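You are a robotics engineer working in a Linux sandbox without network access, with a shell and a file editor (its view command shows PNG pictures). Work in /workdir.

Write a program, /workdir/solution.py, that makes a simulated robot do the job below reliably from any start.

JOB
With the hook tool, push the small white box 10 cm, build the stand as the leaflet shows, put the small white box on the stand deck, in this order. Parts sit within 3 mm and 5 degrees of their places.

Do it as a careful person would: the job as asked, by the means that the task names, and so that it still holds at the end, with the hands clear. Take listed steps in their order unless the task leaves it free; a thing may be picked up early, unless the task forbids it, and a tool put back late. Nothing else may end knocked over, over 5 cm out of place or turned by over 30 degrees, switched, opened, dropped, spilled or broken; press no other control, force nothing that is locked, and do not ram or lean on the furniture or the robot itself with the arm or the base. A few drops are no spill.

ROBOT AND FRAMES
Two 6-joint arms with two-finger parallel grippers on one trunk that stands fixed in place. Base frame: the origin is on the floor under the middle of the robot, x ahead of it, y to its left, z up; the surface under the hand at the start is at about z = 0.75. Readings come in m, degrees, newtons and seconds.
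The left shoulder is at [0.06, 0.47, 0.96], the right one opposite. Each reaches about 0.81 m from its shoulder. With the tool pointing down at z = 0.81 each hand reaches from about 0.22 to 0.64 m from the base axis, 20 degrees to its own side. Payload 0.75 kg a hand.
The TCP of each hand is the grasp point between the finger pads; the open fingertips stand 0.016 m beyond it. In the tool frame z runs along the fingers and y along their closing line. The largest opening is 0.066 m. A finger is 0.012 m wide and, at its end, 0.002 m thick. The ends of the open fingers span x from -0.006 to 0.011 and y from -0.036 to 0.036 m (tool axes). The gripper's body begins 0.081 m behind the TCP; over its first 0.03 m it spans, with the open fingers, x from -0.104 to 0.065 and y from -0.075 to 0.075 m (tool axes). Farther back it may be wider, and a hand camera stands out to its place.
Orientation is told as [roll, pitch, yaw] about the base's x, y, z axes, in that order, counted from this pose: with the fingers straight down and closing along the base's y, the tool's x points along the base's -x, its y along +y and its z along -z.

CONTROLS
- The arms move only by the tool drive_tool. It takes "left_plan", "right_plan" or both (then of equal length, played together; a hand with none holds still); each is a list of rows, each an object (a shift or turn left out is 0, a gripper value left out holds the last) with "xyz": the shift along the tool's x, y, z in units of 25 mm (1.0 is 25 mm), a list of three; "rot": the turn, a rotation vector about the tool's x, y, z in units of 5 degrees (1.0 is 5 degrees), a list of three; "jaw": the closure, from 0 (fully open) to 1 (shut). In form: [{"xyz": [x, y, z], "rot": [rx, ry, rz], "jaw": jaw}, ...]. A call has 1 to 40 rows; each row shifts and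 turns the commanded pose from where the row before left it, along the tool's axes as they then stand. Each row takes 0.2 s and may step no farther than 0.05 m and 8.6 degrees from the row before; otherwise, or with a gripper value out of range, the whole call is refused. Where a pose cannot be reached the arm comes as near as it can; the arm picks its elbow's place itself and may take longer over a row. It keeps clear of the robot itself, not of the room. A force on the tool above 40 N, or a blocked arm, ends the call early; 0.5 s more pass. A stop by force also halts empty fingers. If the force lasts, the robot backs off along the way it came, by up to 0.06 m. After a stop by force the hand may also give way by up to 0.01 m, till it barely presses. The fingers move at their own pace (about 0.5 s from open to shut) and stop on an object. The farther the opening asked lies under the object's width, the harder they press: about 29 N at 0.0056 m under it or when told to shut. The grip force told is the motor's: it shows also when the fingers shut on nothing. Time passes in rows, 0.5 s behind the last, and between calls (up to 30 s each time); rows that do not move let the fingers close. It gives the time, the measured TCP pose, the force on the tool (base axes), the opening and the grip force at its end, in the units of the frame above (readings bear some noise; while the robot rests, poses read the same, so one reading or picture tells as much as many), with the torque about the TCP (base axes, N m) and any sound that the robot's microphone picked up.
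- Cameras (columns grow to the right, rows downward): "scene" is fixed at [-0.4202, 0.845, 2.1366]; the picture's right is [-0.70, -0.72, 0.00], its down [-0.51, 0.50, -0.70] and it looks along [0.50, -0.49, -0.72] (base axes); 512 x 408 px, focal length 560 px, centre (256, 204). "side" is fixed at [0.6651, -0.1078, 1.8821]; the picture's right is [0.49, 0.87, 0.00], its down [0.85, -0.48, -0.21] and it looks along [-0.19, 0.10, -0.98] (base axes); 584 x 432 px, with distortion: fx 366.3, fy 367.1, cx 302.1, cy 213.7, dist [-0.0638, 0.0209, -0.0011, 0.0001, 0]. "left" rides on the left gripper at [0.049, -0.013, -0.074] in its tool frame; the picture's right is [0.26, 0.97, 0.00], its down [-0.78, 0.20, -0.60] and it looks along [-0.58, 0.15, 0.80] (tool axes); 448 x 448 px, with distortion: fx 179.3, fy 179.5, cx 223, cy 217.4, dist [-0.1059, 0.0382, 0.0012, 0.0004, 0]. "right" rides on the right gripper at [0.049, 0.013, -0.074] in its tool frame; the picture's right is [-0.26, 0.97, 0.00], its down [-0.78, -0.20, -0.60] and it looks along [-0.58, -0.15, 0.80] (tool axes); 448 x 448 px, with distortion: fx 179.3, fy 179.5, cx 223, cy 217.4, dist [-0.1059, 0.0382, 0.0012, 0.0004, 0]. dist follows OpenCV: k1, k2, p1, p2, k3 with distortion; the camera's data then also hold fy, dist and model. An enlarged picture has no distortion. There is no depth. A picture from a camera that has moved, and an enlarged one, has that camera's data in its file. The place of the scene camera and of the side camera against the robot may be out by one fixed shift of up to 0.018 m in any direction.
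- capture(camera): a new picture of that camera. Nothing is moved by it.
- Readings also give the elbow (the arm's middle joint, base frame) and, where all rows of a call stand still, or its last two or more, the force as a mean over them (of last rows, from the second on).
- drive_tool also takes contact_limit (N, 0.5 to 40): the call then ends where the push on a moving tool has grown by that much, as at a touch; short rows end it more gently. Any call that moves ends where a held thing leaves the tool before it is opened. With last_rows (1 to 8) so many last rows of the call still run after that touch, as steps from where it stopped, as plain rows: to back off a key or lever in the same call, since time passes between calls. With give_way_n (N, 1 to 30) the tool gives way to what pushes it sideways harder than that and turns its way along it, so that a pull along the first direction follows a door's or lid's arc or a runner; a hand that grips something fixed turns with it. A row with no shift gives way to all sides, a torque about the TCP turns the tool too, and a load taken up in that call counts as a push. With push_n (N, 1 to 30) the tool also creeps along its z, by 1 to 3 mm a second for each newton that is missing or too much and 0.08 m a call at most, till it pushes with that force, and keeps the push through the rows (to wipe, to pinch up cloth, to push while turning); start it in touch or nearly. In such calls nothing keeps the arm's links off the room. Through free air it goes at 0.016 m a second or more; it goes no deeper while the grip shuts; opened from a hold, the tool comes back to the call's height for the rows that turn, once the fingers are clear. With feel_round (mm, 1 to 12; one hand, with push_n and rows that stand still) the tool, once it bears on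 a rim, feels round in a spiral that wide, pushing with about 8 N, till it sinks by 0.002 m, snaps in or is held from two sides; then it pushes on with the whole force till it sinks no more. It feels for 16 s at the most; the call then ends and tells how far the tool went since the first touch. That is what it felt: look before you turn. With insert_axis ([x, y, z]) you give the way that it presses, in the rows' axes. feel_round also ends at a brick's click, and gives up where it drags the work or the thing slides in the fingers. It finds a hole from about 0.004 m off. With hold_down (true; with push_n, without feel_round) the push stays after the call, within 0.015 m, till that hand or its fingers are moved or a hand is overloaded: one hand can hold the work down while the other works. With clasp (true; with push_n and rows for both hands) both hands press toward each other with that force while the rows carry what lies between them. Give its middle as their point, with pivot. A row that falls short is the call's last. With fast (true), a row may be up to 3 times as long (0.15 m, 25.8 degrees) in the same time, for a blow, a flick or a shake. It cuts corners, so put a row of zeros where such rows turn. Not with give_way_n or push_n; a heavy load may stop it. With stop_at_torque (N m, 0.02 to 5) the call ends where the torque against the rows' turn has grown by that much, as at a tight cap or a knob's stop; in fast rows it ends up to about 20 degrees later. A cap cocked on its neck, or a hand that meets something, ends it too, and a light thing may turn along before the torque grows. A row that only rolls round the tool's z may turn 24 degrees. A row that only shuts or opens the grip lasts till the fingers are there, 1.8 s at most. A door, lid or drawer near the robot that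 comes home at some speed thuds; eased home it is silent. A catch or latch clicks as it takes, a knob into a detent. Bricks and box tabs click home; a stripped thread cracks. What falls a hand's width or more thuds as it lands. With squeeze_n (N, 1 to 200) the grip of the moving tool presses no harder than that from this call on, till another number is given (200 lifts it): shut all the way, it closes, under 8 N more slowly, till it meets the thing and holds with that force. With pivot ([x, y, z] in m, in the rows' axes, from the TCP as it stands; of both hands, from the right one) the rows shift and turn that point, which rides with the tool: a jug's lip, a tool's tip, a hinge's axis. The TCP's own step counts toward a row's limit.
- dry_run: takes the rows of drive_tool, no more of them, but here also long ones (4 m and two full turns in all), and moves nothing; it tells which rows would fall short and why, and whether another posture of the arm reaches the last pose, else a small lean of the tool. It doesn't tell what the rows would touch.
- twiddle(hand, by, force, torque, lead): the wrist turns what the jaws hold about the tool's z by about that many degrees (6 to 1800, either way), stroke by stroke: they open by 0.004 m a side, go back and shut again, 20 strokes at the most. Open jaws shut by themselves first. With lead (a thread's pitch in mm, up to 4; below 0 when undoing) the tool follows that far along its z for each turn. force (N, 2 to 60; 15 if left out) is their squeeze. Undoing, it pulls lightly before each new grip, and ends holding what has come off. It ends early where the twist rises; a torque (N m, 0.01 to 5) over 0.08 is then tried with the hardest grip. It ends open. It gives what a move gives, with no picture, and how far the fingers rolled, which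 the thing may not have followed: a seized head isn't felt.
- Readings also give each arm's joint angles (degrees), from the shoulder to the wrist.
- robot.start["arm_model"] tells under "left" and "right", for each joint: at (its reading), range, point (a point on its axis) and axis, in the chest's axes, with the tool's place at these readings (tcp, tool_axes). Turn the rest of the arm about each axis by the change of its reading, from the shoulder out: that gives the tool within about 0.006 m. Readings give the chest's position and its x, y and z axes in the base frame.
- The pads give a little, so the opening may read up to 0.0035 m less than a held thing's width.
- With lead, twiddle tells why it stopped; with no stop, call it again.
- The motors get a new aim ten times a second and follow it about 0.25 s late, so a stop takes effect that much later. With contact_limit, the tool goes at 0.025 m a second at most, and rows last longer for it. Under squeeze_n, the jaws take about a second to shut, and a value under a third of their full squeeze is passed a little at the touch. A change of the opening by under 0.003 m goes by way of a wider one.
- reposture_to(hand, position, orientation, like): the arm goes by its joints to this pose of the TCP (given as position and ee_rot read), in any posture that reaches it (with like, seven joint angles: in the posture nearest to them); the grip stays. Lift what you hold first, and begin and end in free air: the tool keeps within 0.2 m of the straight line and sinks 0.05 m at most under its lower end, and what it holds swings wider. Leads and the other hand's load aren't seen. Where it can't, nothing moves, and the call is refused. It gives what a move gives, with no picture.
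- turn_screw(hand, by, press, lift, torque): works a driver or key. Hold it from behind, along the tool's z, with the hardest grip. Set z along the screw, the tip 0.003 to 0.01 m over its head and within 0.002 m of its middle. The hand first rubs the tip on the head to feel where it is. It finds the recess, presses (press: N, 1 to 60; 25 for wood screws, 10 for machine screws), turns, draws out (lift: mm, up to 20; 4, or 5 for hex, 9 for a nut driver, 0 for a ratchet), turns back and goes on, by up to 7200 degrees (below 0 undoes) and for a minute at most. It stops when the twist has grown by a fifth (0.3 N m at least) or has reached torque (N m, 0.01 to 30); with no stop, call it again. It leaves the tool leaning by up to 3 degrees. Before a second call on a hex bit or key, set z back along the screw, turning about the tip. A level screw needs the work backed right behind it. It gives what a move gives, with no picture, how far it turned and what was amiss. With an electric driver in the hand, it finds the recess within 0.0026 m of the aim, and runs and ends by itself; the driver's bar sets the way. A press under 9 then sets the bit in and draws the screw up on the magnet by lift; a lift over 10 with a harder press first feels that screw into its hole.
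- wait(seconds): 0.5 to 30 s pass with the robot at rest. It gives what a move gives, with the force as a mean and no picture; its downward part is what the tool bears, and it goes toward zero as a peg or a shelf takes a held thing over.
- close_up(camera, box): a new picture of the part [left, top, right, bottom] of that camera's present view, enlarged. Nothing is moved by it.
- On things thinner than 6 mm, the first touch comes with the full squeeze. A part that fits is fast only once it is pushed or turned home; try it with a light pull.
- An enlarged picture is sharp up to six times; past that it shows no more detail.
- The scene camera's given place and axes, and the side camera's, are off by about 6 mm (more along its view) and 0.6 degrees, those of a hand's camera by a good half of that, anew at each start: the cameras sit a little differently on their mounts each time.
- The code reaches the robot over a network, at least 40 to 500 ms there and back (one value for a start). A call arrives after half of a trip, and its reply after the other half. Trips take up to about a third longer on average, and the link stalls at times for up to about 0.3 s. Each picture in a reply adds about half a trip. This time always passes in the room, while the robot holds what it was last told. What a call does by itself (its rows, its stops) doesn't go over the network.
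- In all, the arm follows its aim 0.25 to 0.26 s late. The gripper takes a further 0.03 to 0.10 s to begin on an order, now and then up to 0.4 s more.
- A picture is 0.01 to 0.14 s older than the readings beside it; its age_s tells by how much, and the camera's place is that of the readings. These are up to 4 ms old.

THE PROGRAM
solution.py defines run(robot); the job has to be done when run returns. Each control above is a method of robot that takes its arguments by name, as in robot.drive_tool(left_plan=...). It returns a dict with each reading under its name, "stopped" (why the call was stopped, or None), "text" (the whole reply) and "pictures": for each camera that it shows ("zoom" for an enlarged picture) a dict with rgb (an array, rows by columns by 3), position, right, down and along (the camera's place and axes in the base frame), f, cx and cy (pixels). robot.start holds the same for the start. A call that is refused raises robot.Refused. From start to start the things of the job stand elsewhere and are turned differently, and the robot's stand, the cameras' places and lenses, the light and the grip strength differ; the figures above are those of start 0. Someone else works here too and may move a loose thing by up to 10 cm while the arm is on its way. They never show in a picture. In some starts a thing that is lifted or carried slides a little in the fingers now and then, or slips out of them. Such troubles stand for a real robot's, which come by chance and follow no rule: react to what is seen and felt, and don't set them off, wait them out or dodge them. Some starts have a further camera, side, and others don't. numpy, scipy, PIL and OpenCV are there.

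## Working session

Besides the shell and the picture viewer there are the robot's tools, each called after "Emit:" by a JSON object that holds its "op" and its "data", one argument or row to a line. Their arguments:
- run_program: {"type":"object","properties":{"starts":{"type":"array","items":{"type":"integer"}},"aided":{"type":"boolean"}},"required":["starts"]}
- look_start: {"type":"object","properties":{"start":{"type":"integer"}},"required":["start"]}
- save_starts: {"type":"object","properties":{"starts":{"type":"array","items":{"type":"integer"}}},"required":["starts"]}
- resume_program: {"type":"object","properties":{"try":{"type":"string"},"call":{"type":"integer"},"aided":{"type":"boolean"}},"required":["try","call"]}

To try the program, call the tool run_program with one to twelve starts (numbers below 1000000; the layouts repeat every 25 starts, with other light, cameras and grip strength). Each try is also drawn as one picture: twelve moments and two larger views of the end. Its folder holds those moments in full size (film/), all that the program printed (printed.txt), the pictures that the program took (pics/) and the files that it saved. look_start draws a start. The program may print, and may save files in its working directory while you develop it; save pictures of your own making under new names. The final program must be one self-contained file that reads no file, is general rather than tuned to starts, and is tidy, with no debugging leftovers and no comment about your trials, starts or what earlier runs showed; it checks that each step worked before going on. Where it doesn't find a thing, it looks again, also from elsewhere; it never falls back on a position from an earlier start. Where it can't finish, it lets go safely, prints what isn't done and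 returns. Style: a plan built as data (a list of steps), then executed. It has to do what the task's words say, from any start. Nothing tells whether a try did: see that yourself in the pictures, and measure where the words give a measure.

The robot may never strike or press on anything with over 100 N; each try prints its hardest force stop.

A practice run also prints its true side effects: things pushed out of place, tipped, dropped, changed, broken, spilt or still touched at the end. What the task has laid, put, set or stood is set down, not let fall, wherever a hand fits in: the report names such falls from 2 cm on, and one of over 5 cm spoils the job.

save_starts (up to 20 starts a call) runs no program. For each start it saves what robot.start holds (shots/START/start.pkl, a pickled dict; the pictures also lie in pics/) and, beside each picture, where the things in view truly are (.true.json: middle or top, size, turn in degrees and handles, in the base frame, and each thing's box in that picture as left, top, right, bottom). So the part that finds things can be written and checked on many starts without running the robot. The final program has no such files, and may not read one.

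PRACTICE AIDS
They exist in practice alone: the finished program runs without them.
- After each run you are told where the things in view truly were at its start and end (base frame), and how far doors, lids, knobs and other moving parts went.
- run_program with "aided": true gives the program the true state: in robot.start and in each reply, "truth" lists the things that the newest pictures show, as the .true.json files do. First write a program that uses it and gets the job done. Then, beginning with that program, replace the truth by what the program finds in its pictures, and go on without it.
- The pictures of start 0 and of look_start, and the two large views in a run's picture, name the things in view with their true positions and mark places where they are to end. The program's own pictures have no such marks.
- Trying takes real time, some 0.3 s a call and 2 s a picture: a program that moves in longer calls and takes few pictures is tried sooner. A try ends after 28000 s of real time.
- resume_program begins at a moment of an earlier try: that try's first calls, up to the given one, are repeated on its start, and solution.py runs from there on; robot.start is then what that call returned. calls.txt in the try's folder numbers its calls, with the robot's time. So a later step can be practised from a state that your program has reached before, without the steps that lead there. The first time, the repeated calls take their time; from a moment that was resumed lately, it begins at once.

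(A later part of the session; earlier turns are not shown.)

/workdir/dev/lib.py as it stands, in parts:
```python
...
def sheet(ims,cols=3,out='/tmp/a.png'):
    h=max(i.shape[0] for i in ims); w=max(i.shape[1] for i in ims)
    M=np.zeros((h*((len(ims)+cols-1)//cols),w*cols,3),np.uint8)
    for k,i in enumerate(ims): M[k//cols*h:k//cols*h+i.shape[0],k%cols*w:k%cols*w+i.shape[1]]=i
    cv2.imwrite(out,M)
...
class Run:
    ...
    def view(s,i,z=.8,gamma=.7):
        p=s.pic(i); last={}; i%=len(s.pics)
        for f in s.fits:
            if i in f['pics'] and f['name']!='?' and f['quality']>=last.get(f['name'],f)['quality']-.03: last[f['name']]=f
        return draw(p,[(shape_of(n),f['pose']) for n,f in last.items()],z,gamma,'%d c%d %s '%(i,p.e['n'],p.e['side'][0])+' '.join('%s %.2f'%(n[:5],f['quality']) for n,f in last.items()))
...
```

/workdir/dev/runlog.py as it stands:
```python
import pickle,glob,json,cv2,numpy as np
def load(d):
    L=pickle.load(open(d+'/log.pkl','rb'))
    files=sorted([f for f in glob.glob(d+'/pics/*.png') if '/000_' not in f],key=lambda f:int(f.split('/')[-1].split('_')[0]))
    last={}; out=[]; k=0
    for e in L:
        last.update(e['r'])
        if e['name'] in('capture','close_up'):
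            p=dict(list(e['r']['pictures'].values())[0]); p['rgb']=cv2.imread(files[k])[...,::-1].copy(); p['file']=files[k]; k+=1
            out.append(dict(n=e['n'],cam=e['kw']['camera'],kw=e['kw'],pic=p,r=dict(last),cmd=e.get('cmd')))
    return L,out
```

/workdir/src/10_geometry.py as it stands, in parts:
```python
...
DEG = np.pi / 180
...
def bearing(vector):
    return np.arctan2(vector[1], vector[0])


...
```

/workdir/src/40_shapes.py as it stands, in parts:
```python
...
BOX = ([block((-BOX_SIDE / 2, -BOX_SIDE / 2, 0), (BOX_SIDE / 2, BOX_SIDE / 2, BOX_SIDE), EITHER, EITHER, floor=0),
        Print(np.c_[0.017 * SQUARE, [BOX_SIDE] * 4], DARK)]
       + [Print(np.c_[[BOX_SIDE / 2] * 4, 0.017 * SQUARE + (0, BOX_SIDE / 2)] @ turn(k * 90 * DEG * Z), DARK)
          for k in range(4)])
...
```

```bash
cd /workdir/dev
cat > t.py <<'E'
from lib import *
ims=[]
for d in('012_start0','012_start11'):
    r=Run(d); idx=[i for i,e in enumerate(r.pics) if e['n'] in((43,48,59,108) if d[-1]=='0' else (65,70,100,119))]; ims+=[r.view(i,.95,1) for i in idx]
    for c in r.calls[-5:-1]: print(c['arms']['left']['tool'][:3,3]*1e3,bearing(-c['arms']['left']['tool'][:,0])/DEG,(c['arms']['left']['aim'][:3,3]-c['r']['left_position'])*1e3,c['r']['left_ft_force'],c['r']['left_moment'],c['r']['left_grip_width'])
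sheet(ims,4)
E
python t.py
```

```text
[334.15 77.56 783.12] -94.153219546299 [-0.94 -2.33 18.01] [15.4, -18.3, -11.7] [-0.26, -0.18, 0.16] 0.0218
[330.31 80.39 782.28] -94.85511437277154 [2.96 -5.03 18.91] [11.2, -12.3, -8.3] [-0.04, -0.15, 0.03] 0.0449
[329.46 82.60 830.83] -94.92752804491597 [7.13 -7.51 23.63] [-3.1, 1.4, -9.1] [-0.22, -0.25, 0.11] 0.0449
[387.31 94.55 915.82] -49.48881301880322 [3.93 -4.22 26.28] [-2.9, 0.2, -9.0] [-0.05, -0.35, 0.12] 0.0449
[328.53 91.45 784.37] -93.16522942040298 [-2.20 -2.54 16.30] [13.5, -15.8, -11.7] [-0.35, -0.51, 0.31] 0.0211
[322.59 95.09 781.66] -93.84768265016935 [3.90 -5.94 18.90] [10.8, -12.2, -8.2] [0.03, 0.12, 0.01] 0.0449
[324.03 95.87 830.34] -93.67031710269737 [5.01 -5.98 21.69] [0.2, 0.5, -9.4] [-0.32, -0.27, 0.14] 0.0449
[368.57 89.81 916.04] -52.15673175863842 [3.11 -2.02 25.08] [-0.5, -1.7, -7.8] [0.0, -0.3, 0.06] 0.0449
```

View /tmp/a.png

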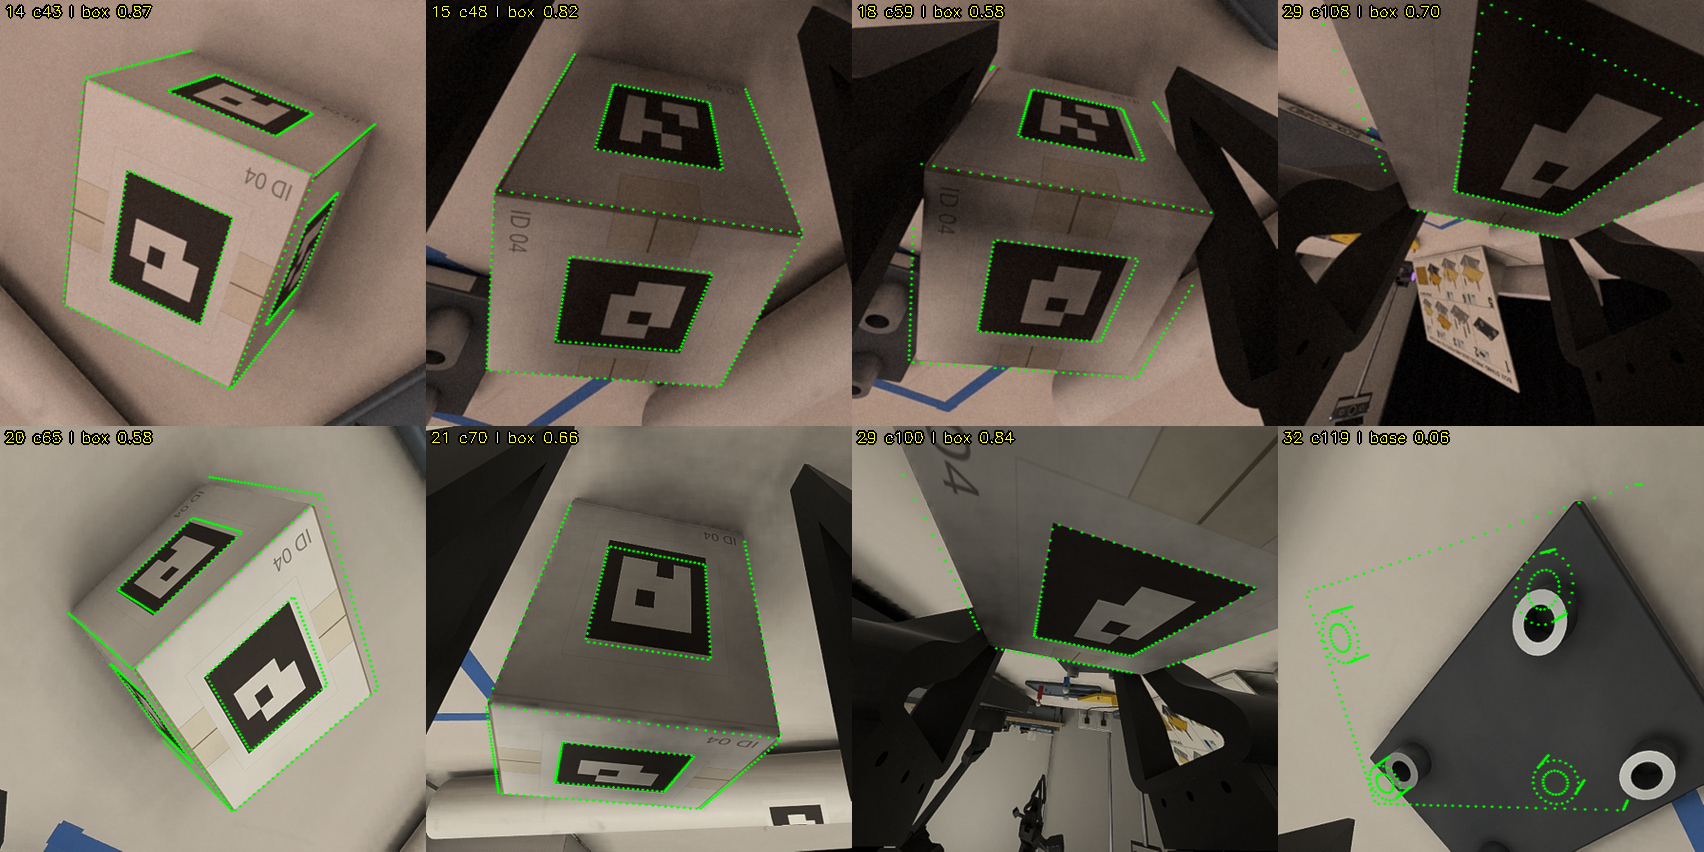

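```bash
cd /workdir && wc -l src/*.py dev/*.py && cat src/10_geometry.py src/20_solids.py
```

```text
  115 src/10_geometry.py
  184 src/20_solids.py
  112 src/30_pictures.py
   64 src/40_shapes.py
   62 src/45_seek.py
  206 src/50_arm.py
   94 src/60_bench.py
   69 src/65_calibrate.py
    4 dev/build.py
   28 dev/cal1.py
   19 dev/cal2.py
   33 dev/cal3.py
   39 dev/cal4.py
   14 dev/common.py
   74 dev/explib.py
   15 dev/fric.py
   11 dev/jlog.py
   85 dev/lib.py
   20 dev/m1.py
   25 dev/m2.py
   15 dev/mont.py
   11 dev/runlog.py
    6 dev/t.py
    8 dev/t2.py
   42 dev/tail.py
  134 dev/v0.py
   23 dev/x1.py
   33 dev/x2.py
   17 dev/x3.py
   24 dev/x4.py
   28 dev/xc.py
 1614 total
"""Push the white box with the hook, build the stand of the leaflet and put the box on it.

Things are found by fitting solid models to the pictures of the hand cameras. The same pictures
calibrate the arms, so all poses below are true ones in the base frame, as 4 x 4 matrices.
"""
import itertools
from dataclasses import dataclass, field

import cv2
import numpy as np
from scipy.spatial.transform import Rotation

DEG = np.pi / 180
TABLE = 0.75
X, Y, Z = np.eye(3)


class Failed(Exception):
    """An action did not have its effect."""


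# ---------------------------------------------------------------- geometry

def pose(position=(0, 0, 0), axes=None):
    frame = np.eye(4)
    frame[:3, 3] = position
    if axes is not None:
        frame[:3, :3] = axes
    return frame


def turn(vector):
    """The rotation matrix of a rotation vector."""
    return cv2.Rodrigues(np.array(vector, float))[0]


def turn_vector(axes):
    return Rotation.from_matrix(axes[:3, :3]).as_rotvec()


def inverse(frame):
    return pose(-frame[:3, :3].T @ frame[:3, 3], frame[:3, :3].T)


def place(frame, points):
    return np.asarray(points) @ frame[:3, :3].T + frame[:3, 3]


def twist(six):
    return pose(six[:3], turn(six[3:]))


def untwist(frame):
    return np.r_[frame[:3, 3], turn_vector(frame)]


def flat(x, y, yaw=0.0, z=TABLE):
    return pose((x, y, z), turn(yaw * Z))


def shifted(frame, shift):
    return pose(shift) @ frame


def turned(frame, vector, pivot):
    return pose(pivot, turn(vector)) @ pose(-np.asarray(pivot)) @ frame


def between(a, b, share):
    spin = turn(share * turn_vector(b[:3, :3] @ a[:3, :3].T))
    return pose(a[:3, 3] + share * (b[:3, 3] - a[:3, 3]), spin @ a[:3, :3])


def length(vectors):
    return np.linalg.norm(vectors, axis=-1)


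def unit(vectors):
    return vectors / np.maximum(length(vectors), 1e-12)[..., None]


def bearing(vector):
    return np.arctan2(vector[1], vector[0])


def heading(angle):
    return np.array([np.cos(angle), np.sin(angle), 0.0])


def wrap(angle, period=2 * np.pi):
    return (angle + period / 2) % period - period / 2


def angle_between(a, b):
    return np.arccos(np.clip(unit(a) @ unit(b), -1, 1))


def swing(a, b):
    """The smallest rotation vector that takes direction a to direction b."""
    return unit(np.cross(a, b) + 1e-10 * X) * angle_between(a, b)


def solve(residuals, start, scales):
    """Robust least squares with a unit prior on each unknown; one step for each outlier scale.

    Returns the unknowns and the information that the residuals hold about them.
    """
    x = np.array(start, float)
    for scale in scales:
        r, weight = residuals(x)
        slope = np.array([residuals(x + 1e-4 * d)[0] - r for d in np.eye(len(x))]).T / 1e-4
        weighted = slope.T * (weight / (1 + (r / scale) ** 2) ** 2)
        information = weighted @ slope
        x = x - np.linalg.solve(information + np.eye(len(x)), weighted @ r + x)
    return x, information


# ---------------------------------------------------------------- solids
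# A shape is a list of solids. A solid tells its outline as seen from an eye, which rays it stops
# and how far points are from it. An outline is an array with a row for each sample: point,
# tangent, outward direction and contrast. A contrast weighs the log colour inside against that
# outside; EITHER stands for any change of colour.

LIGHT = (1 / 3, 1 / 3, 1 / 3)
DARK = (-1 / 3, -1 / 3, -1 / 3)
EITHER = (0, 0, 0)
YELLOW = (0.6, 0.4, -1)
NOT_YELLOW = (-0.6, -0.4, 1)
HUES = {"red": (1, -0.5, -0.5), "green": (-0.5, 1, -0.5), "blue": (-0.7, -0.3, 1)}


def samples(points, *columns):
    return np.hstack([points] + [np.broadcast_to(column, points.shape) for column in columns])


def line(a, b, outward, contrast):
    count = int(np.clip(length(b - a) / 0.0015, 2, 30))
    return samples(a + np.outer((np.arange(count) + 0.5) / count, b - a), unit(b - a), outward, contrast)


def circle(centre, axes, radius, contrast):
    angles = np.arange(24) * 15 * DEG
    outward = np.outer(np.cos(angles), axes[:, 0]) + np.outer(np.sin(angles), axes[:, 1])
    return samples(centre + radius * outward, np.cross(axes[:, 2], outward), outward, contrast)


class Hull:
    """A convex solid with six faces. Edges no higher than floor are left out of its outline."""

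    def __init__(self, corners, contrast=None, creases=None, floor=-1.0):
        self.corners = np.array(corners, float)
        self.contrasts = (None, contrast, creases)
        index = np.arange(8).reshape(2, 2, 2)
        faces = [index.take(side, axis).ravel() for axis in range(3) for side in (0, 1)]
        quads = self.corners[np.array(faces)]
        normals = unit(np.cross(quads[:, 3] - quads[:, 0], quads[:, 2] - quads[:, 1]))
        outward = ((quads.mean(1) - self.corners.mean(0)) * normals).sum(1)
        self.normals = normals * np.sign(outward)[:, None]
        self.offsets = (quads.mean(1) * self.normals).sum(1)
        self.edges = []
        for i, j in itertools.combinations(range(6), 2):
            ends = self.corners[np.intersect1d(faces[i], faces[j])]
            if len(ends) and ends[:, 2].max() > floor:
                self.edges.append((i, j, ends))

    def outline(self, eye):
        seen = (self.normals @ eye > self.offsets).astype(int)
        return [line(*ends, self.normals[i] + self.normals[j], self.contrasts[seen[i] + seen[j]])
                for i, j, ends in self.edges if self.contrasts[seen[i] + seen[j]]]

    def stops(self, points, rays):
        rate = rays @ self.normals.T + 1e-12
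        share = (self.offsets - 3e-4 - points @ self.normals.T) / rate
        return np.where(rate < 0, share, 0).max(1) < np.where(rate > 0, share, 1).min(1)

    def distance(self, points):
        beyond = points @ self.normals.T - self.offsets
        return length(np.maximum(beyond, 0)) + np.minimum(beyond.max(-1), 0)

    def balls(self):
        low, high = self.corners.min(0) + 0.003, self.corners.max(0) - 0.003
        steps = [np.linspace(a, b, 2 + int((b - a) / 0.02)) for a, b in zip(low, high)]
        return list(itertools.product(*steps, [0.003]))


def block(low, high, *looks, **more):
    return Hull(list(itertools.product(*zip(low, high))), *looks, **more)


class Rod:
    """A cylinder from a to b, with the contrasts of its sides and of its rims at a and b."""

    def __init__(self, a, b, radius, sides=None, rim_a=None, rim_b=None):
        self.a, self.b, self.radius = np.array(a, float), np.array(b, float), radius
        self.axes, self.span = turn(swing(Z, self.b - self.a)), length(self.b - self.a)
        self.sides, self.rims = sides, ((self.a, rim_a), (self.b, rim_b))

    def outline(self, eye):
        lines = [circle(end, self.axes, self.radius, rim) for end, rim in self.rims if rim]
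        toward = ((eye - self.a) @ self.axes)[:2]
        if self.sides and length(toward) > 1.5 * self.radius:
            for sign in (-1, 1):
                out = self.axes @ heading(bearing(toward) + sign * np.arccos(self.radius / length(toward)))
                lines.append(line(self.a + self.radius * out, self.b + self.radius * out, out, self.sides))
        return lines

    def stops(self, points, rays):
        points, rays = (points - self.a) @ self.axes, rays @ self.axes + 1e-12
        rate = (rays[:, :2] ** 2).sum(1)
        nearest = -(points[:, :2] * rays[:, :2]).sum(1) / rate
        excess = ((points[:, :2] ** 2).sum(1) - (self.radius - 2e-4) ** 2) / rate
        half = np.sqrt(np.maximum(nearest ** 2 - excess, 0))
        ends = np.array([-points[:, 2], self.span - points[:, 2]]) / rays[:, 2]
        return np.maximum(nearest - half, ends.min(0)).clip(1e-3) < np.minimum(nearest + half, ends.max(0)).clip(max=1)

    def distance(self, points):
        points = (points - self.a) @ self.axes
        beyond = np.stack([length(points[..., :2]) - self.radius,
                           abs(points[..., 2] - self.span / 2) - self.span / 2], -1)
        return length(np.maximum(beyond, 0)) + np.minimum(beyond.max(-1), 0)

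    def balls(self):
        inset = min(self.radius, self.span / 2) * self.axes[:, 2]
        centres = np.linspace(self.a + inset, self.b - inset, 1 + int(self.span / self.radius))
        return [(*centre, self.radius) for centre in centres]


def upright(at, low, high, radius, *looks, **more):
    return Rod((*at, low), (*at, high), radius, *looks, **more)


class Ball:
    def __init__(self, centre, radius, contrast=None):
        self.centre, self.radius, self.contrast = np.array(centre, float), radius, contrast

    def outline(self, eye):
        toward = eye - self.centre
        sine = min(self.radius / length(toward), 1)
        rim = (self.centre + sine ** 2 * toward, turn(swing(Z, toward)), self.radius * np.sqrt(1 - sine ** 2))
        return [circle(*rim, self.contrast)] if self.contrast else []

    def stops(self, points, rays):
        share = (((self.centre - points) * rays).sum(1) / (rays ** 2).sum(1)).clip(0, 1)
        return self.distance(points + share[:, None] * rays) < -2e-4

    def distance(self, points):
        return length(points - self.centre) - self.radius

    def balls(self):
        return [(*self.centre, self.radius)]


class Print:
    """A polygon printed on a solid."""

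    def __init__(self, corners, contrast):
        self.corners = np.array(corners, float)
        self.lines = [line(a, b, (a + b) / 2 - self.corners.mean(0), contrast)
                      for a, b in zip(self.corners, np.roll(self.corners, 1, 0))]

    def outline(self, eye):
        return self.lines

    def stops(self, points, rays):
        return np.zeros(len(points), bool)

    def distance(self, points):
        return np.full(points.shape[:-1], np.inf)

    def balls(self):
        return []


def hidden(points, eye, bodies):
    """Which points are hidden from the eye by the bodies, each a shape with its pose."""
    result = np.zeros(len(points), bool)
    for shape, frame in bodies:
        local = place(inverse(frame), points)
        rays = place(inverse(frame), eye) - local
        for solid in shape:
            result |= solid.stops(local, rays)
    return result


def distance(points, shape, frame):
    local = place(inverse(frame), points)
    return np.min([solid.distance(local) for solid in shape], 0)


def cover(shape, frame):
    """Centres and radii of balls that stand for a shape."""
    balls = np.array([ball for solid in shape for ball in solid.balls()])
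    return np.c_[place(frame, balls[:, :3]), balls[:, 3]]


def surround(shape, frame, margin):
    """Points round a shape, a margin away from it."""
    balls = cover(shape, frame)
    return np.vstack([balls[:, :3] + np.outer(balls[:, 3] + margin, way) for way in (X, Y, -X, -Y)])
```

```bash
cd /workdir && cat src/30_pictures.py src/40_shapes.py src/45_seek.py
```

```text
# ---------------------------------------------------------------- fitting shapes to pictures

class Picture:
    """A picture without distortion, the pose of its camera and the bodies that block its view."""

    def __init__(self, shot, camera, blinds=()):
        self.rgb = shot["rgb"]
        self.smooth = cv2.GaussianBlur(self.rgb.astype(np.float32), (0, 0), 0.7)
        self.focus, self.middle = shot["f"], np.array([shot["cx"], shot["cy"]]) - 0.5
        self.camera, self.blinds = camera, list(blinds)

    @property
    def eye(self):
        return self.camera[:3, 3]

    def pixels(self, points):
        local = (points - self.eye) @ self.camera[:3, :3]
        return local[..., :2] / np.maximum(local[..., 2:], 1e-3) * self.focus + self.middle

    def rays(self, pixels):
        offsets = (np.asarray(pixels, float) - self.middle) / self.focus
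        return unit(offsets @ self.camera[:3, :2].T + self.camera[:3, 2])

    def on_level(self, pixels, height):
        rays = self.rays(pixels)
        return self.eye + rays * (height - self.eye[2]) / np.minimum(rays[..., 2:], -1e-3)

    def shows(self, points, bodies=()):
        pixels = self.pixels(points)
        inside = ((pixels > 2) & (pixels < np.array(self.rgb.shape[1::-1]) - 3)).all(-1)
        return inside & ~hidden(points, self.eye, self.blinds + list(bodies))

    def colours(self, pixels):
        grid = np.clip(pixels, -1e4, 1e4).astype(np.float32).reshape(len(pixels), -1, 2)
        colours = cv2.remap(self.smooth, grid, None, cv2.INTER_LINEAR, borderMode=cv2.BORDER_REPLICATE)
        return colours.reshape(*pixels.shape[:-1], 3)

    def outline(self, shape, frame, bodies=()):
        """The visible outline of a shape: points in its frame, their pixels, normals and contrasts."""
        eye = place(inverse(frame), self.eye)
        rows = np.vstack([part for solid in shape for part in solid.outline(eye)])
        rows = rows[self.shows(place(frame, rows[:, :3]), [(shape, frame), *bodies])]
        pixels = self.pixels(place(frame, rows[:, :3]))
        along, out = (self.pixels(place(frame, rows[:, :3] + 1e-4 * rows[:, k:k + 3])) - pixels for k in (3, 6))
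        normals = unit(along[:, ::-1] * (1, -1))
        return rows[:, :3], pixels, normals * np.sign((normals * out).sum(1))[:, None], rows[:, 9:]

    def edges(self, pixels, normals, contrasts, reach):
        """The best edge within reach of each outline sample, and how clear it is (0 to 1)."""
        steps = np.arange(-int(reach) - 3, int(reach) + 4)
        across = pixels[:, None] + steps[:, None] * normals[:, None]
        along = (normals[:, ::-1] * (1, -1))[:, None]
        profile = np.mean([self.colours(across + side * along) for side in (-1.5, 0, 1.5)], 0)
        drop = np.log(profile[:, :-2] + 12) - np.log(profile[:, 2:] + 12)
        signed = contrasts.any(1)[:, None]
        response = np.where(signed, (drop * contrasts[:, None]).sum(2), length(drop) / 1.7)
        inner = response[:, 2:-2]
        peaks = (inner >= response[:, 1:-3]) & (inner >= response[:, 3:-1])
        score = peaks * np.minimum(inner, 0.25 + 0.2 * inner) * np.exp(-0.5 * (steps[3:-3] / reach) ** 2)
        window = score.argmax(1)[:, None] + np.arange(5)
        slope = length(profile[:, :-2] - profile[:, 2:]) * (response > 0)
        mass = np.take_along_axis(slope, window, 1) ** 2 + 1e-9
        offset = (mass * steps[1:-1][window]).sum(1) / mass.sum(1)
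        strength = np.take_along_axis(response, window, 1)[:, 2] * (score.max(1) > 0)
        return pixels + offset[:, None] * normals, np.clip((strength - 0.025) / 0.08, 0, 1)


@dataclass
class Fit:
    pose: np.ndarray
    quality: float = 0.0
    information: np.ndarray = None


def fit(shape, guess, doubt, pictures, reach=0.004, about=None, bodies=()):
    """Move a shape from a guess till its outline lies on the edges in the pictures.

    doubt holds the guess's deviations along and round the axes of the frame about (the shape's
    own if left out); edges are sought reach metres wide. The quality is the share of the visible
    outline that ends on an edge.
    """
    about = guess if about is None else about
    doubt, local = np.array(doubt, float), inverse(about) @ guess
    x, result = np.zeros(6), Fit(guess)

    def residuals(y):
        frame = about @ twist(y * doubt) @ local
        gaps = [((picture.pixels(place(frame, points)) - edge) * normals).sum(1) / width
                for picture, points, normals, width, edge, _ in matches]
        return np.concatenate(gaps), 4 * np.concatenate([match[-1] for match in matches])

    for share in (1, 0.8, 0.6, 0.4, 0.2, 0, 0):
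        matches = []
        for picture in pictures:
            points, pixels, normals, contrasts = picture.outline(shape, result.pose, bodies)
            if len(points) > 10:
                scale = picture.focus / np.median(length(place(result.pose, points) - picture.eye))
                width = 2.5 * np.clip(reach * scale / 2.5, 1, 20) ** share
                matches.append((picture, points, normals, width, *picture.edges(pixels, normals, contrasts, width)))
        if not matches:
            return Fit(guess)
        x, information = solve(residuals, x, (0.7, 0.4, 0.25))
        result.pose, result.information = about @ twist(x * doubt) @ local, information / np.outer(doubt, doubt)
    gaps, weights = residuals(x)
    result.quality = np.mean((abs(gaps) < 0.5) & (weights > 0.8))
    return result


def best(fits):
    return max(fits, key=lambda result: result.quality, default=Fit(None))


# ---------------------------------------------------------------- shapes
# Each frame lies in the middle of the thing's underside; the hook's is where its two axes meet.

SOCKETS = [(x, y) for x in (-0.052, 0.052) for y in (-0.038, 0.038)]
PINS = {"red": (-0.074, 0.05), "green": (0.074, 0.05), "blue": (0.074, -0.05)}
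POST_BODIES = {"red": 0.045, "green": 0.032, "blue": 0.02}
SOCKET_TOP, SPIGOT, SHOULDER, LEG_TOP = 0.028, 0.014, 0.0685, 0.076
DECK_TOP, PIN_TOP, HANDLE = 0.008, 0.019, np.array([0, 0.057, 0.032])
BOX_SIDE, PIPE = 0.068, 0.0195
SQUARE = np.array([(-1, -1), (-1, 1), (1, 1), (1, -1)])
HOOK_MARKS = np.array([(0.137, 0, 0), (0, 0.1255, 0)])


def post_shape(colour):
    body = POST_BODIES[colour]
    return [upright((0, 0), 0, body, 0.008, HUES[colour], HUES[colour], EITHER),
            upright((0, 0), body, body + 0.005, 0.0024, DARK), Ball((0, 0, body + 0.013), 0.008, EITHER)]


def hook_shape():
    angles = np.linspace(-50, 50, 6) * DEG
    arc = (PIPE + 2e-4) * np.c_[0 * angles, np.sin(angles), np.cos(angles)]
    mark = np.vstack([arc - 0.017 * X, arc[::-1] + 0.017 * X])
    return [Rod(0.07 * X, 0.44 * X, PIPE, LIGHT, None, EITHER), Rod(0.07 * Y, 0.19 * Y, PIPE, LIGHT, None, EITHER),
            Rod(0.025 * X, 0.07 * X, 0.023), Rod(0.025 * Y, 0.07 * Y, 0.023), Ball((0.012, 0.012, 0), 0.025),
            Print(mark + HOOK_MARKS[0], DARK), Print(mark[:, [1, 0, 2]] + HOOK_MARKS[1], DARK)]


def wedges(opening, back, front, *looks):
    """A piece of both fingers between two cross sections, each given as z, x span and y span."""
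    return [Hull([(x, side * (opening / 2 + y), z) for z, xs, ys in (back, front) for x in xs for y in ys],
                 *looks, floor=back[0]) for side in (-1, 1)]


def fingertips(opening):
    return wedges(opening, (-0.0207, (-0.0143, 0.0155), (0.0035, 0.0177)), (0.0153, (-0.0017, 0.0082), (0, 0.0017)), DARK)


def finger_blinds(opening):
    """What the fingers hide from their camera, with a margin."""
    knuckle = (-0.022, (-0.0165, 0.0165), (0.0025, 0.02))
    return (wedges(opening, knuckle, (0.017, (-0.003, 0.0087), (-0.0008, 0.0025)))
            + wedges(opening, (-0.085, (-0.036, 0.017), (0.007, 0.045)), knuckle)
            + wedges(opening, (-0.055, (0, 0.023), (0.006, 0.036)), (-0.033, (0, 0.021), (0.005, 0.028)))
            + [block((-0.11, -0.08, -0.12), (0.025, 0.08, -0.07))])


BASE = ([block((-0.08, -0.06, 0), (0.08, 0.06, 0.0114), DARK, floor=0)]
        + [upright(at, 0.0114, SOCKET_TOP, 0.011, EITHER, None, LIGHT) for at in SOCKETS]
        + [upright(at, SOCKET_TOP - 1e-4, SOCKET_TOP, 0.006, rim_b=DARK) for at in SOCKETS])
LEG = [upright((0, 0), 0, 0.002, 0.0046, None, EITHER), upright((0, 0), 0.002, SPIGOT, 0.006, EITHER, EITHER),
       upright((0, 0), SPIGOT, SHOULDER, 0.009, EITHER, EITHER, EITHER),
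       upright((0, 0), SHOULDER, 0.0745, 0.004, EITHER, EITHER), upright((0, 0), 0.0745, LEG_TOP, 0.0028, rim_b=EITHER)]
DECK = ([block((-0.086, -0.062, 0), (0.086, 0.062, DECK_TOP), YELLOW, EITHER),
         block((-0.025, 0.052, DECK_TOP), (0.025, 0.062, HANDLE[2]), EITHER, EITHER, floor=DECK_TOP)]
        + [upright(at, DECK_TOP - 1e-4, DECK_TOP, 0.0044, rim_b=DARK) for at in SOCKETS]
        + [upright(at, DECK_TOP, PIN_TOP, 0.0028, NOT_YELLOW, NOT_YELLOW, EITHER) for at in PINS.values()])
BOX = ([block((-BOX_SIDE / 2, -BOX_SIDE / 2, 0), (BOX_SIDE / 2, BOX_SIDE / 2, BOX_SIDE), EITHER, EITHER, floor=0),
        Print(np.c_[0.017 * SQUARE, [BOX_SIDE] * 4], DARK)]
       + [Print(np.c_[[BOX_SIDE / 2] * 4, 0.017 * SQUARE + (0, BOX_SIDE / 2)] @ turn(k * 90 * DEG * Z), DARK)
          for k in range(4)])
HOOK = hook_shape()


# ---------------------------------------------------------------- guessing where things are

class TopView:
    """A picture drawn as from above on a level, a millimetre to the pixel, in log colours."""

    def __init__(self, picture, middle, height, span=0.24):
        self.corner = np.array([middle[0] - span, middle[1] - span, height])
        steps = np.arange(round(2000 * span)) / 1000
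        points = self.corner + np.stack(np.broadcast_arrays(steps[None], steps[:, None], 0), -1)
        self.logs = np.log(picture.colours(picture.pixels(points)) + 12)
        self.grey = self.logs.mean(2)
        coarse = points[2::4, 2::4]
        shown = picture.shows(coarse.reshape(-1, 3)).reshape(coarse.shape[:2])
        self.shown = cv2.resize(shown.astype(np.uint8), self.grey.shape, interpolation=cv2.INTER_NEAREST) > 0

    def point(self, pixel):
        return self.corner + np.r_[pixel, 0] / 1000

    def blobs(self, mask, smallest, largest):
        """Centre, long side, short side and direction of each patch whose long side is in a range."""
        found = []
        for contour in cv2.findContours((mask & self.shown).astype(np.uint8), cv2.RETR_LIST, cv2.CHAIN_APPROX_NONE)[0]:
            centre, (wide, high), angle = cv2.minAreaRect(contour)
            if cv2.contourArea(contour, True) < 0 and smallest <= max(wide, high) / 1000 <= largest:
                sides = max(wide, high) / 1000, min(wide, high) / 1000
                found.append((self.point(centre), *sides, (angle + 90 * (high > wide)) * DEG))
        return sorted(found, key=lambda blob: -blob[1] * blob[2])

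    def peaks(self, score, least, count):
        score = (score * self.shown).astype(np.float32)
        rows, columns = np.nonzero((score == cv2.dilate(score, np.ones((15, 15)))) & (score > least))
        return [self.point((columns[k], rows[k])) for k in np.argsort(-score[rows, columns])[:count]]


def ring(radius):
    return cv2.circle(np.zeros((2 * radius + 1,) * 2, np.uint8), (radius, radius), radius, 1)


def distinct(poses, shape_period=2 * np.pi):
    kept = []
    for frame in poses:
        ways = [untwist(inverse(other) @ frame) for other in kept]
        if all(length(way[:3]) > 0.008 or abs(wrap(length(way[3:]), shape_period)) > 10 * DEG for way in ways):
            kept.append(frame)
    return kept


def base_guesses(picture, middle):
    """The base shows as dark holes in light rings, spaced like its sockets."""
    view = TopView(picture, middle, TABLE + SOCKET_TOP)
    rim = cv2.erode(cv2.dilate(view.grey, np.ones((3, 3))), ring(8))
    holes = view.peaks(cv2.blur(rim - cv2.dilate(view.grey, ring(2)), (3, 3)), 0.3, 16)
    sockets, ranked = np.c_[SOCKETS, [SOCKET_TOP] * 4], []
    for (a, b), other in itertools.product(itertools.permutations(holes, 2), sockets[1:3]):
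        if abs(length(b - a) / length(other - sockets[0]) - 1) < 0.15:
            frame = flat(0, 0, bearing(b - a) - bearing(other - sockets[0]))
            frame = shifted(frame, (a + b) / 2 - place(frame, (other + sockets[0]) / 2))
            misses = length(place(frame, sockets)[:, None] - holes).min(1)
            ranked.append((np.minimum(misses, 0.02).sum(), frame))
    return distinct([frame for _, frame in sorted(ranked, key=lambda entry: entry[0])], np.pi)[:4]
```

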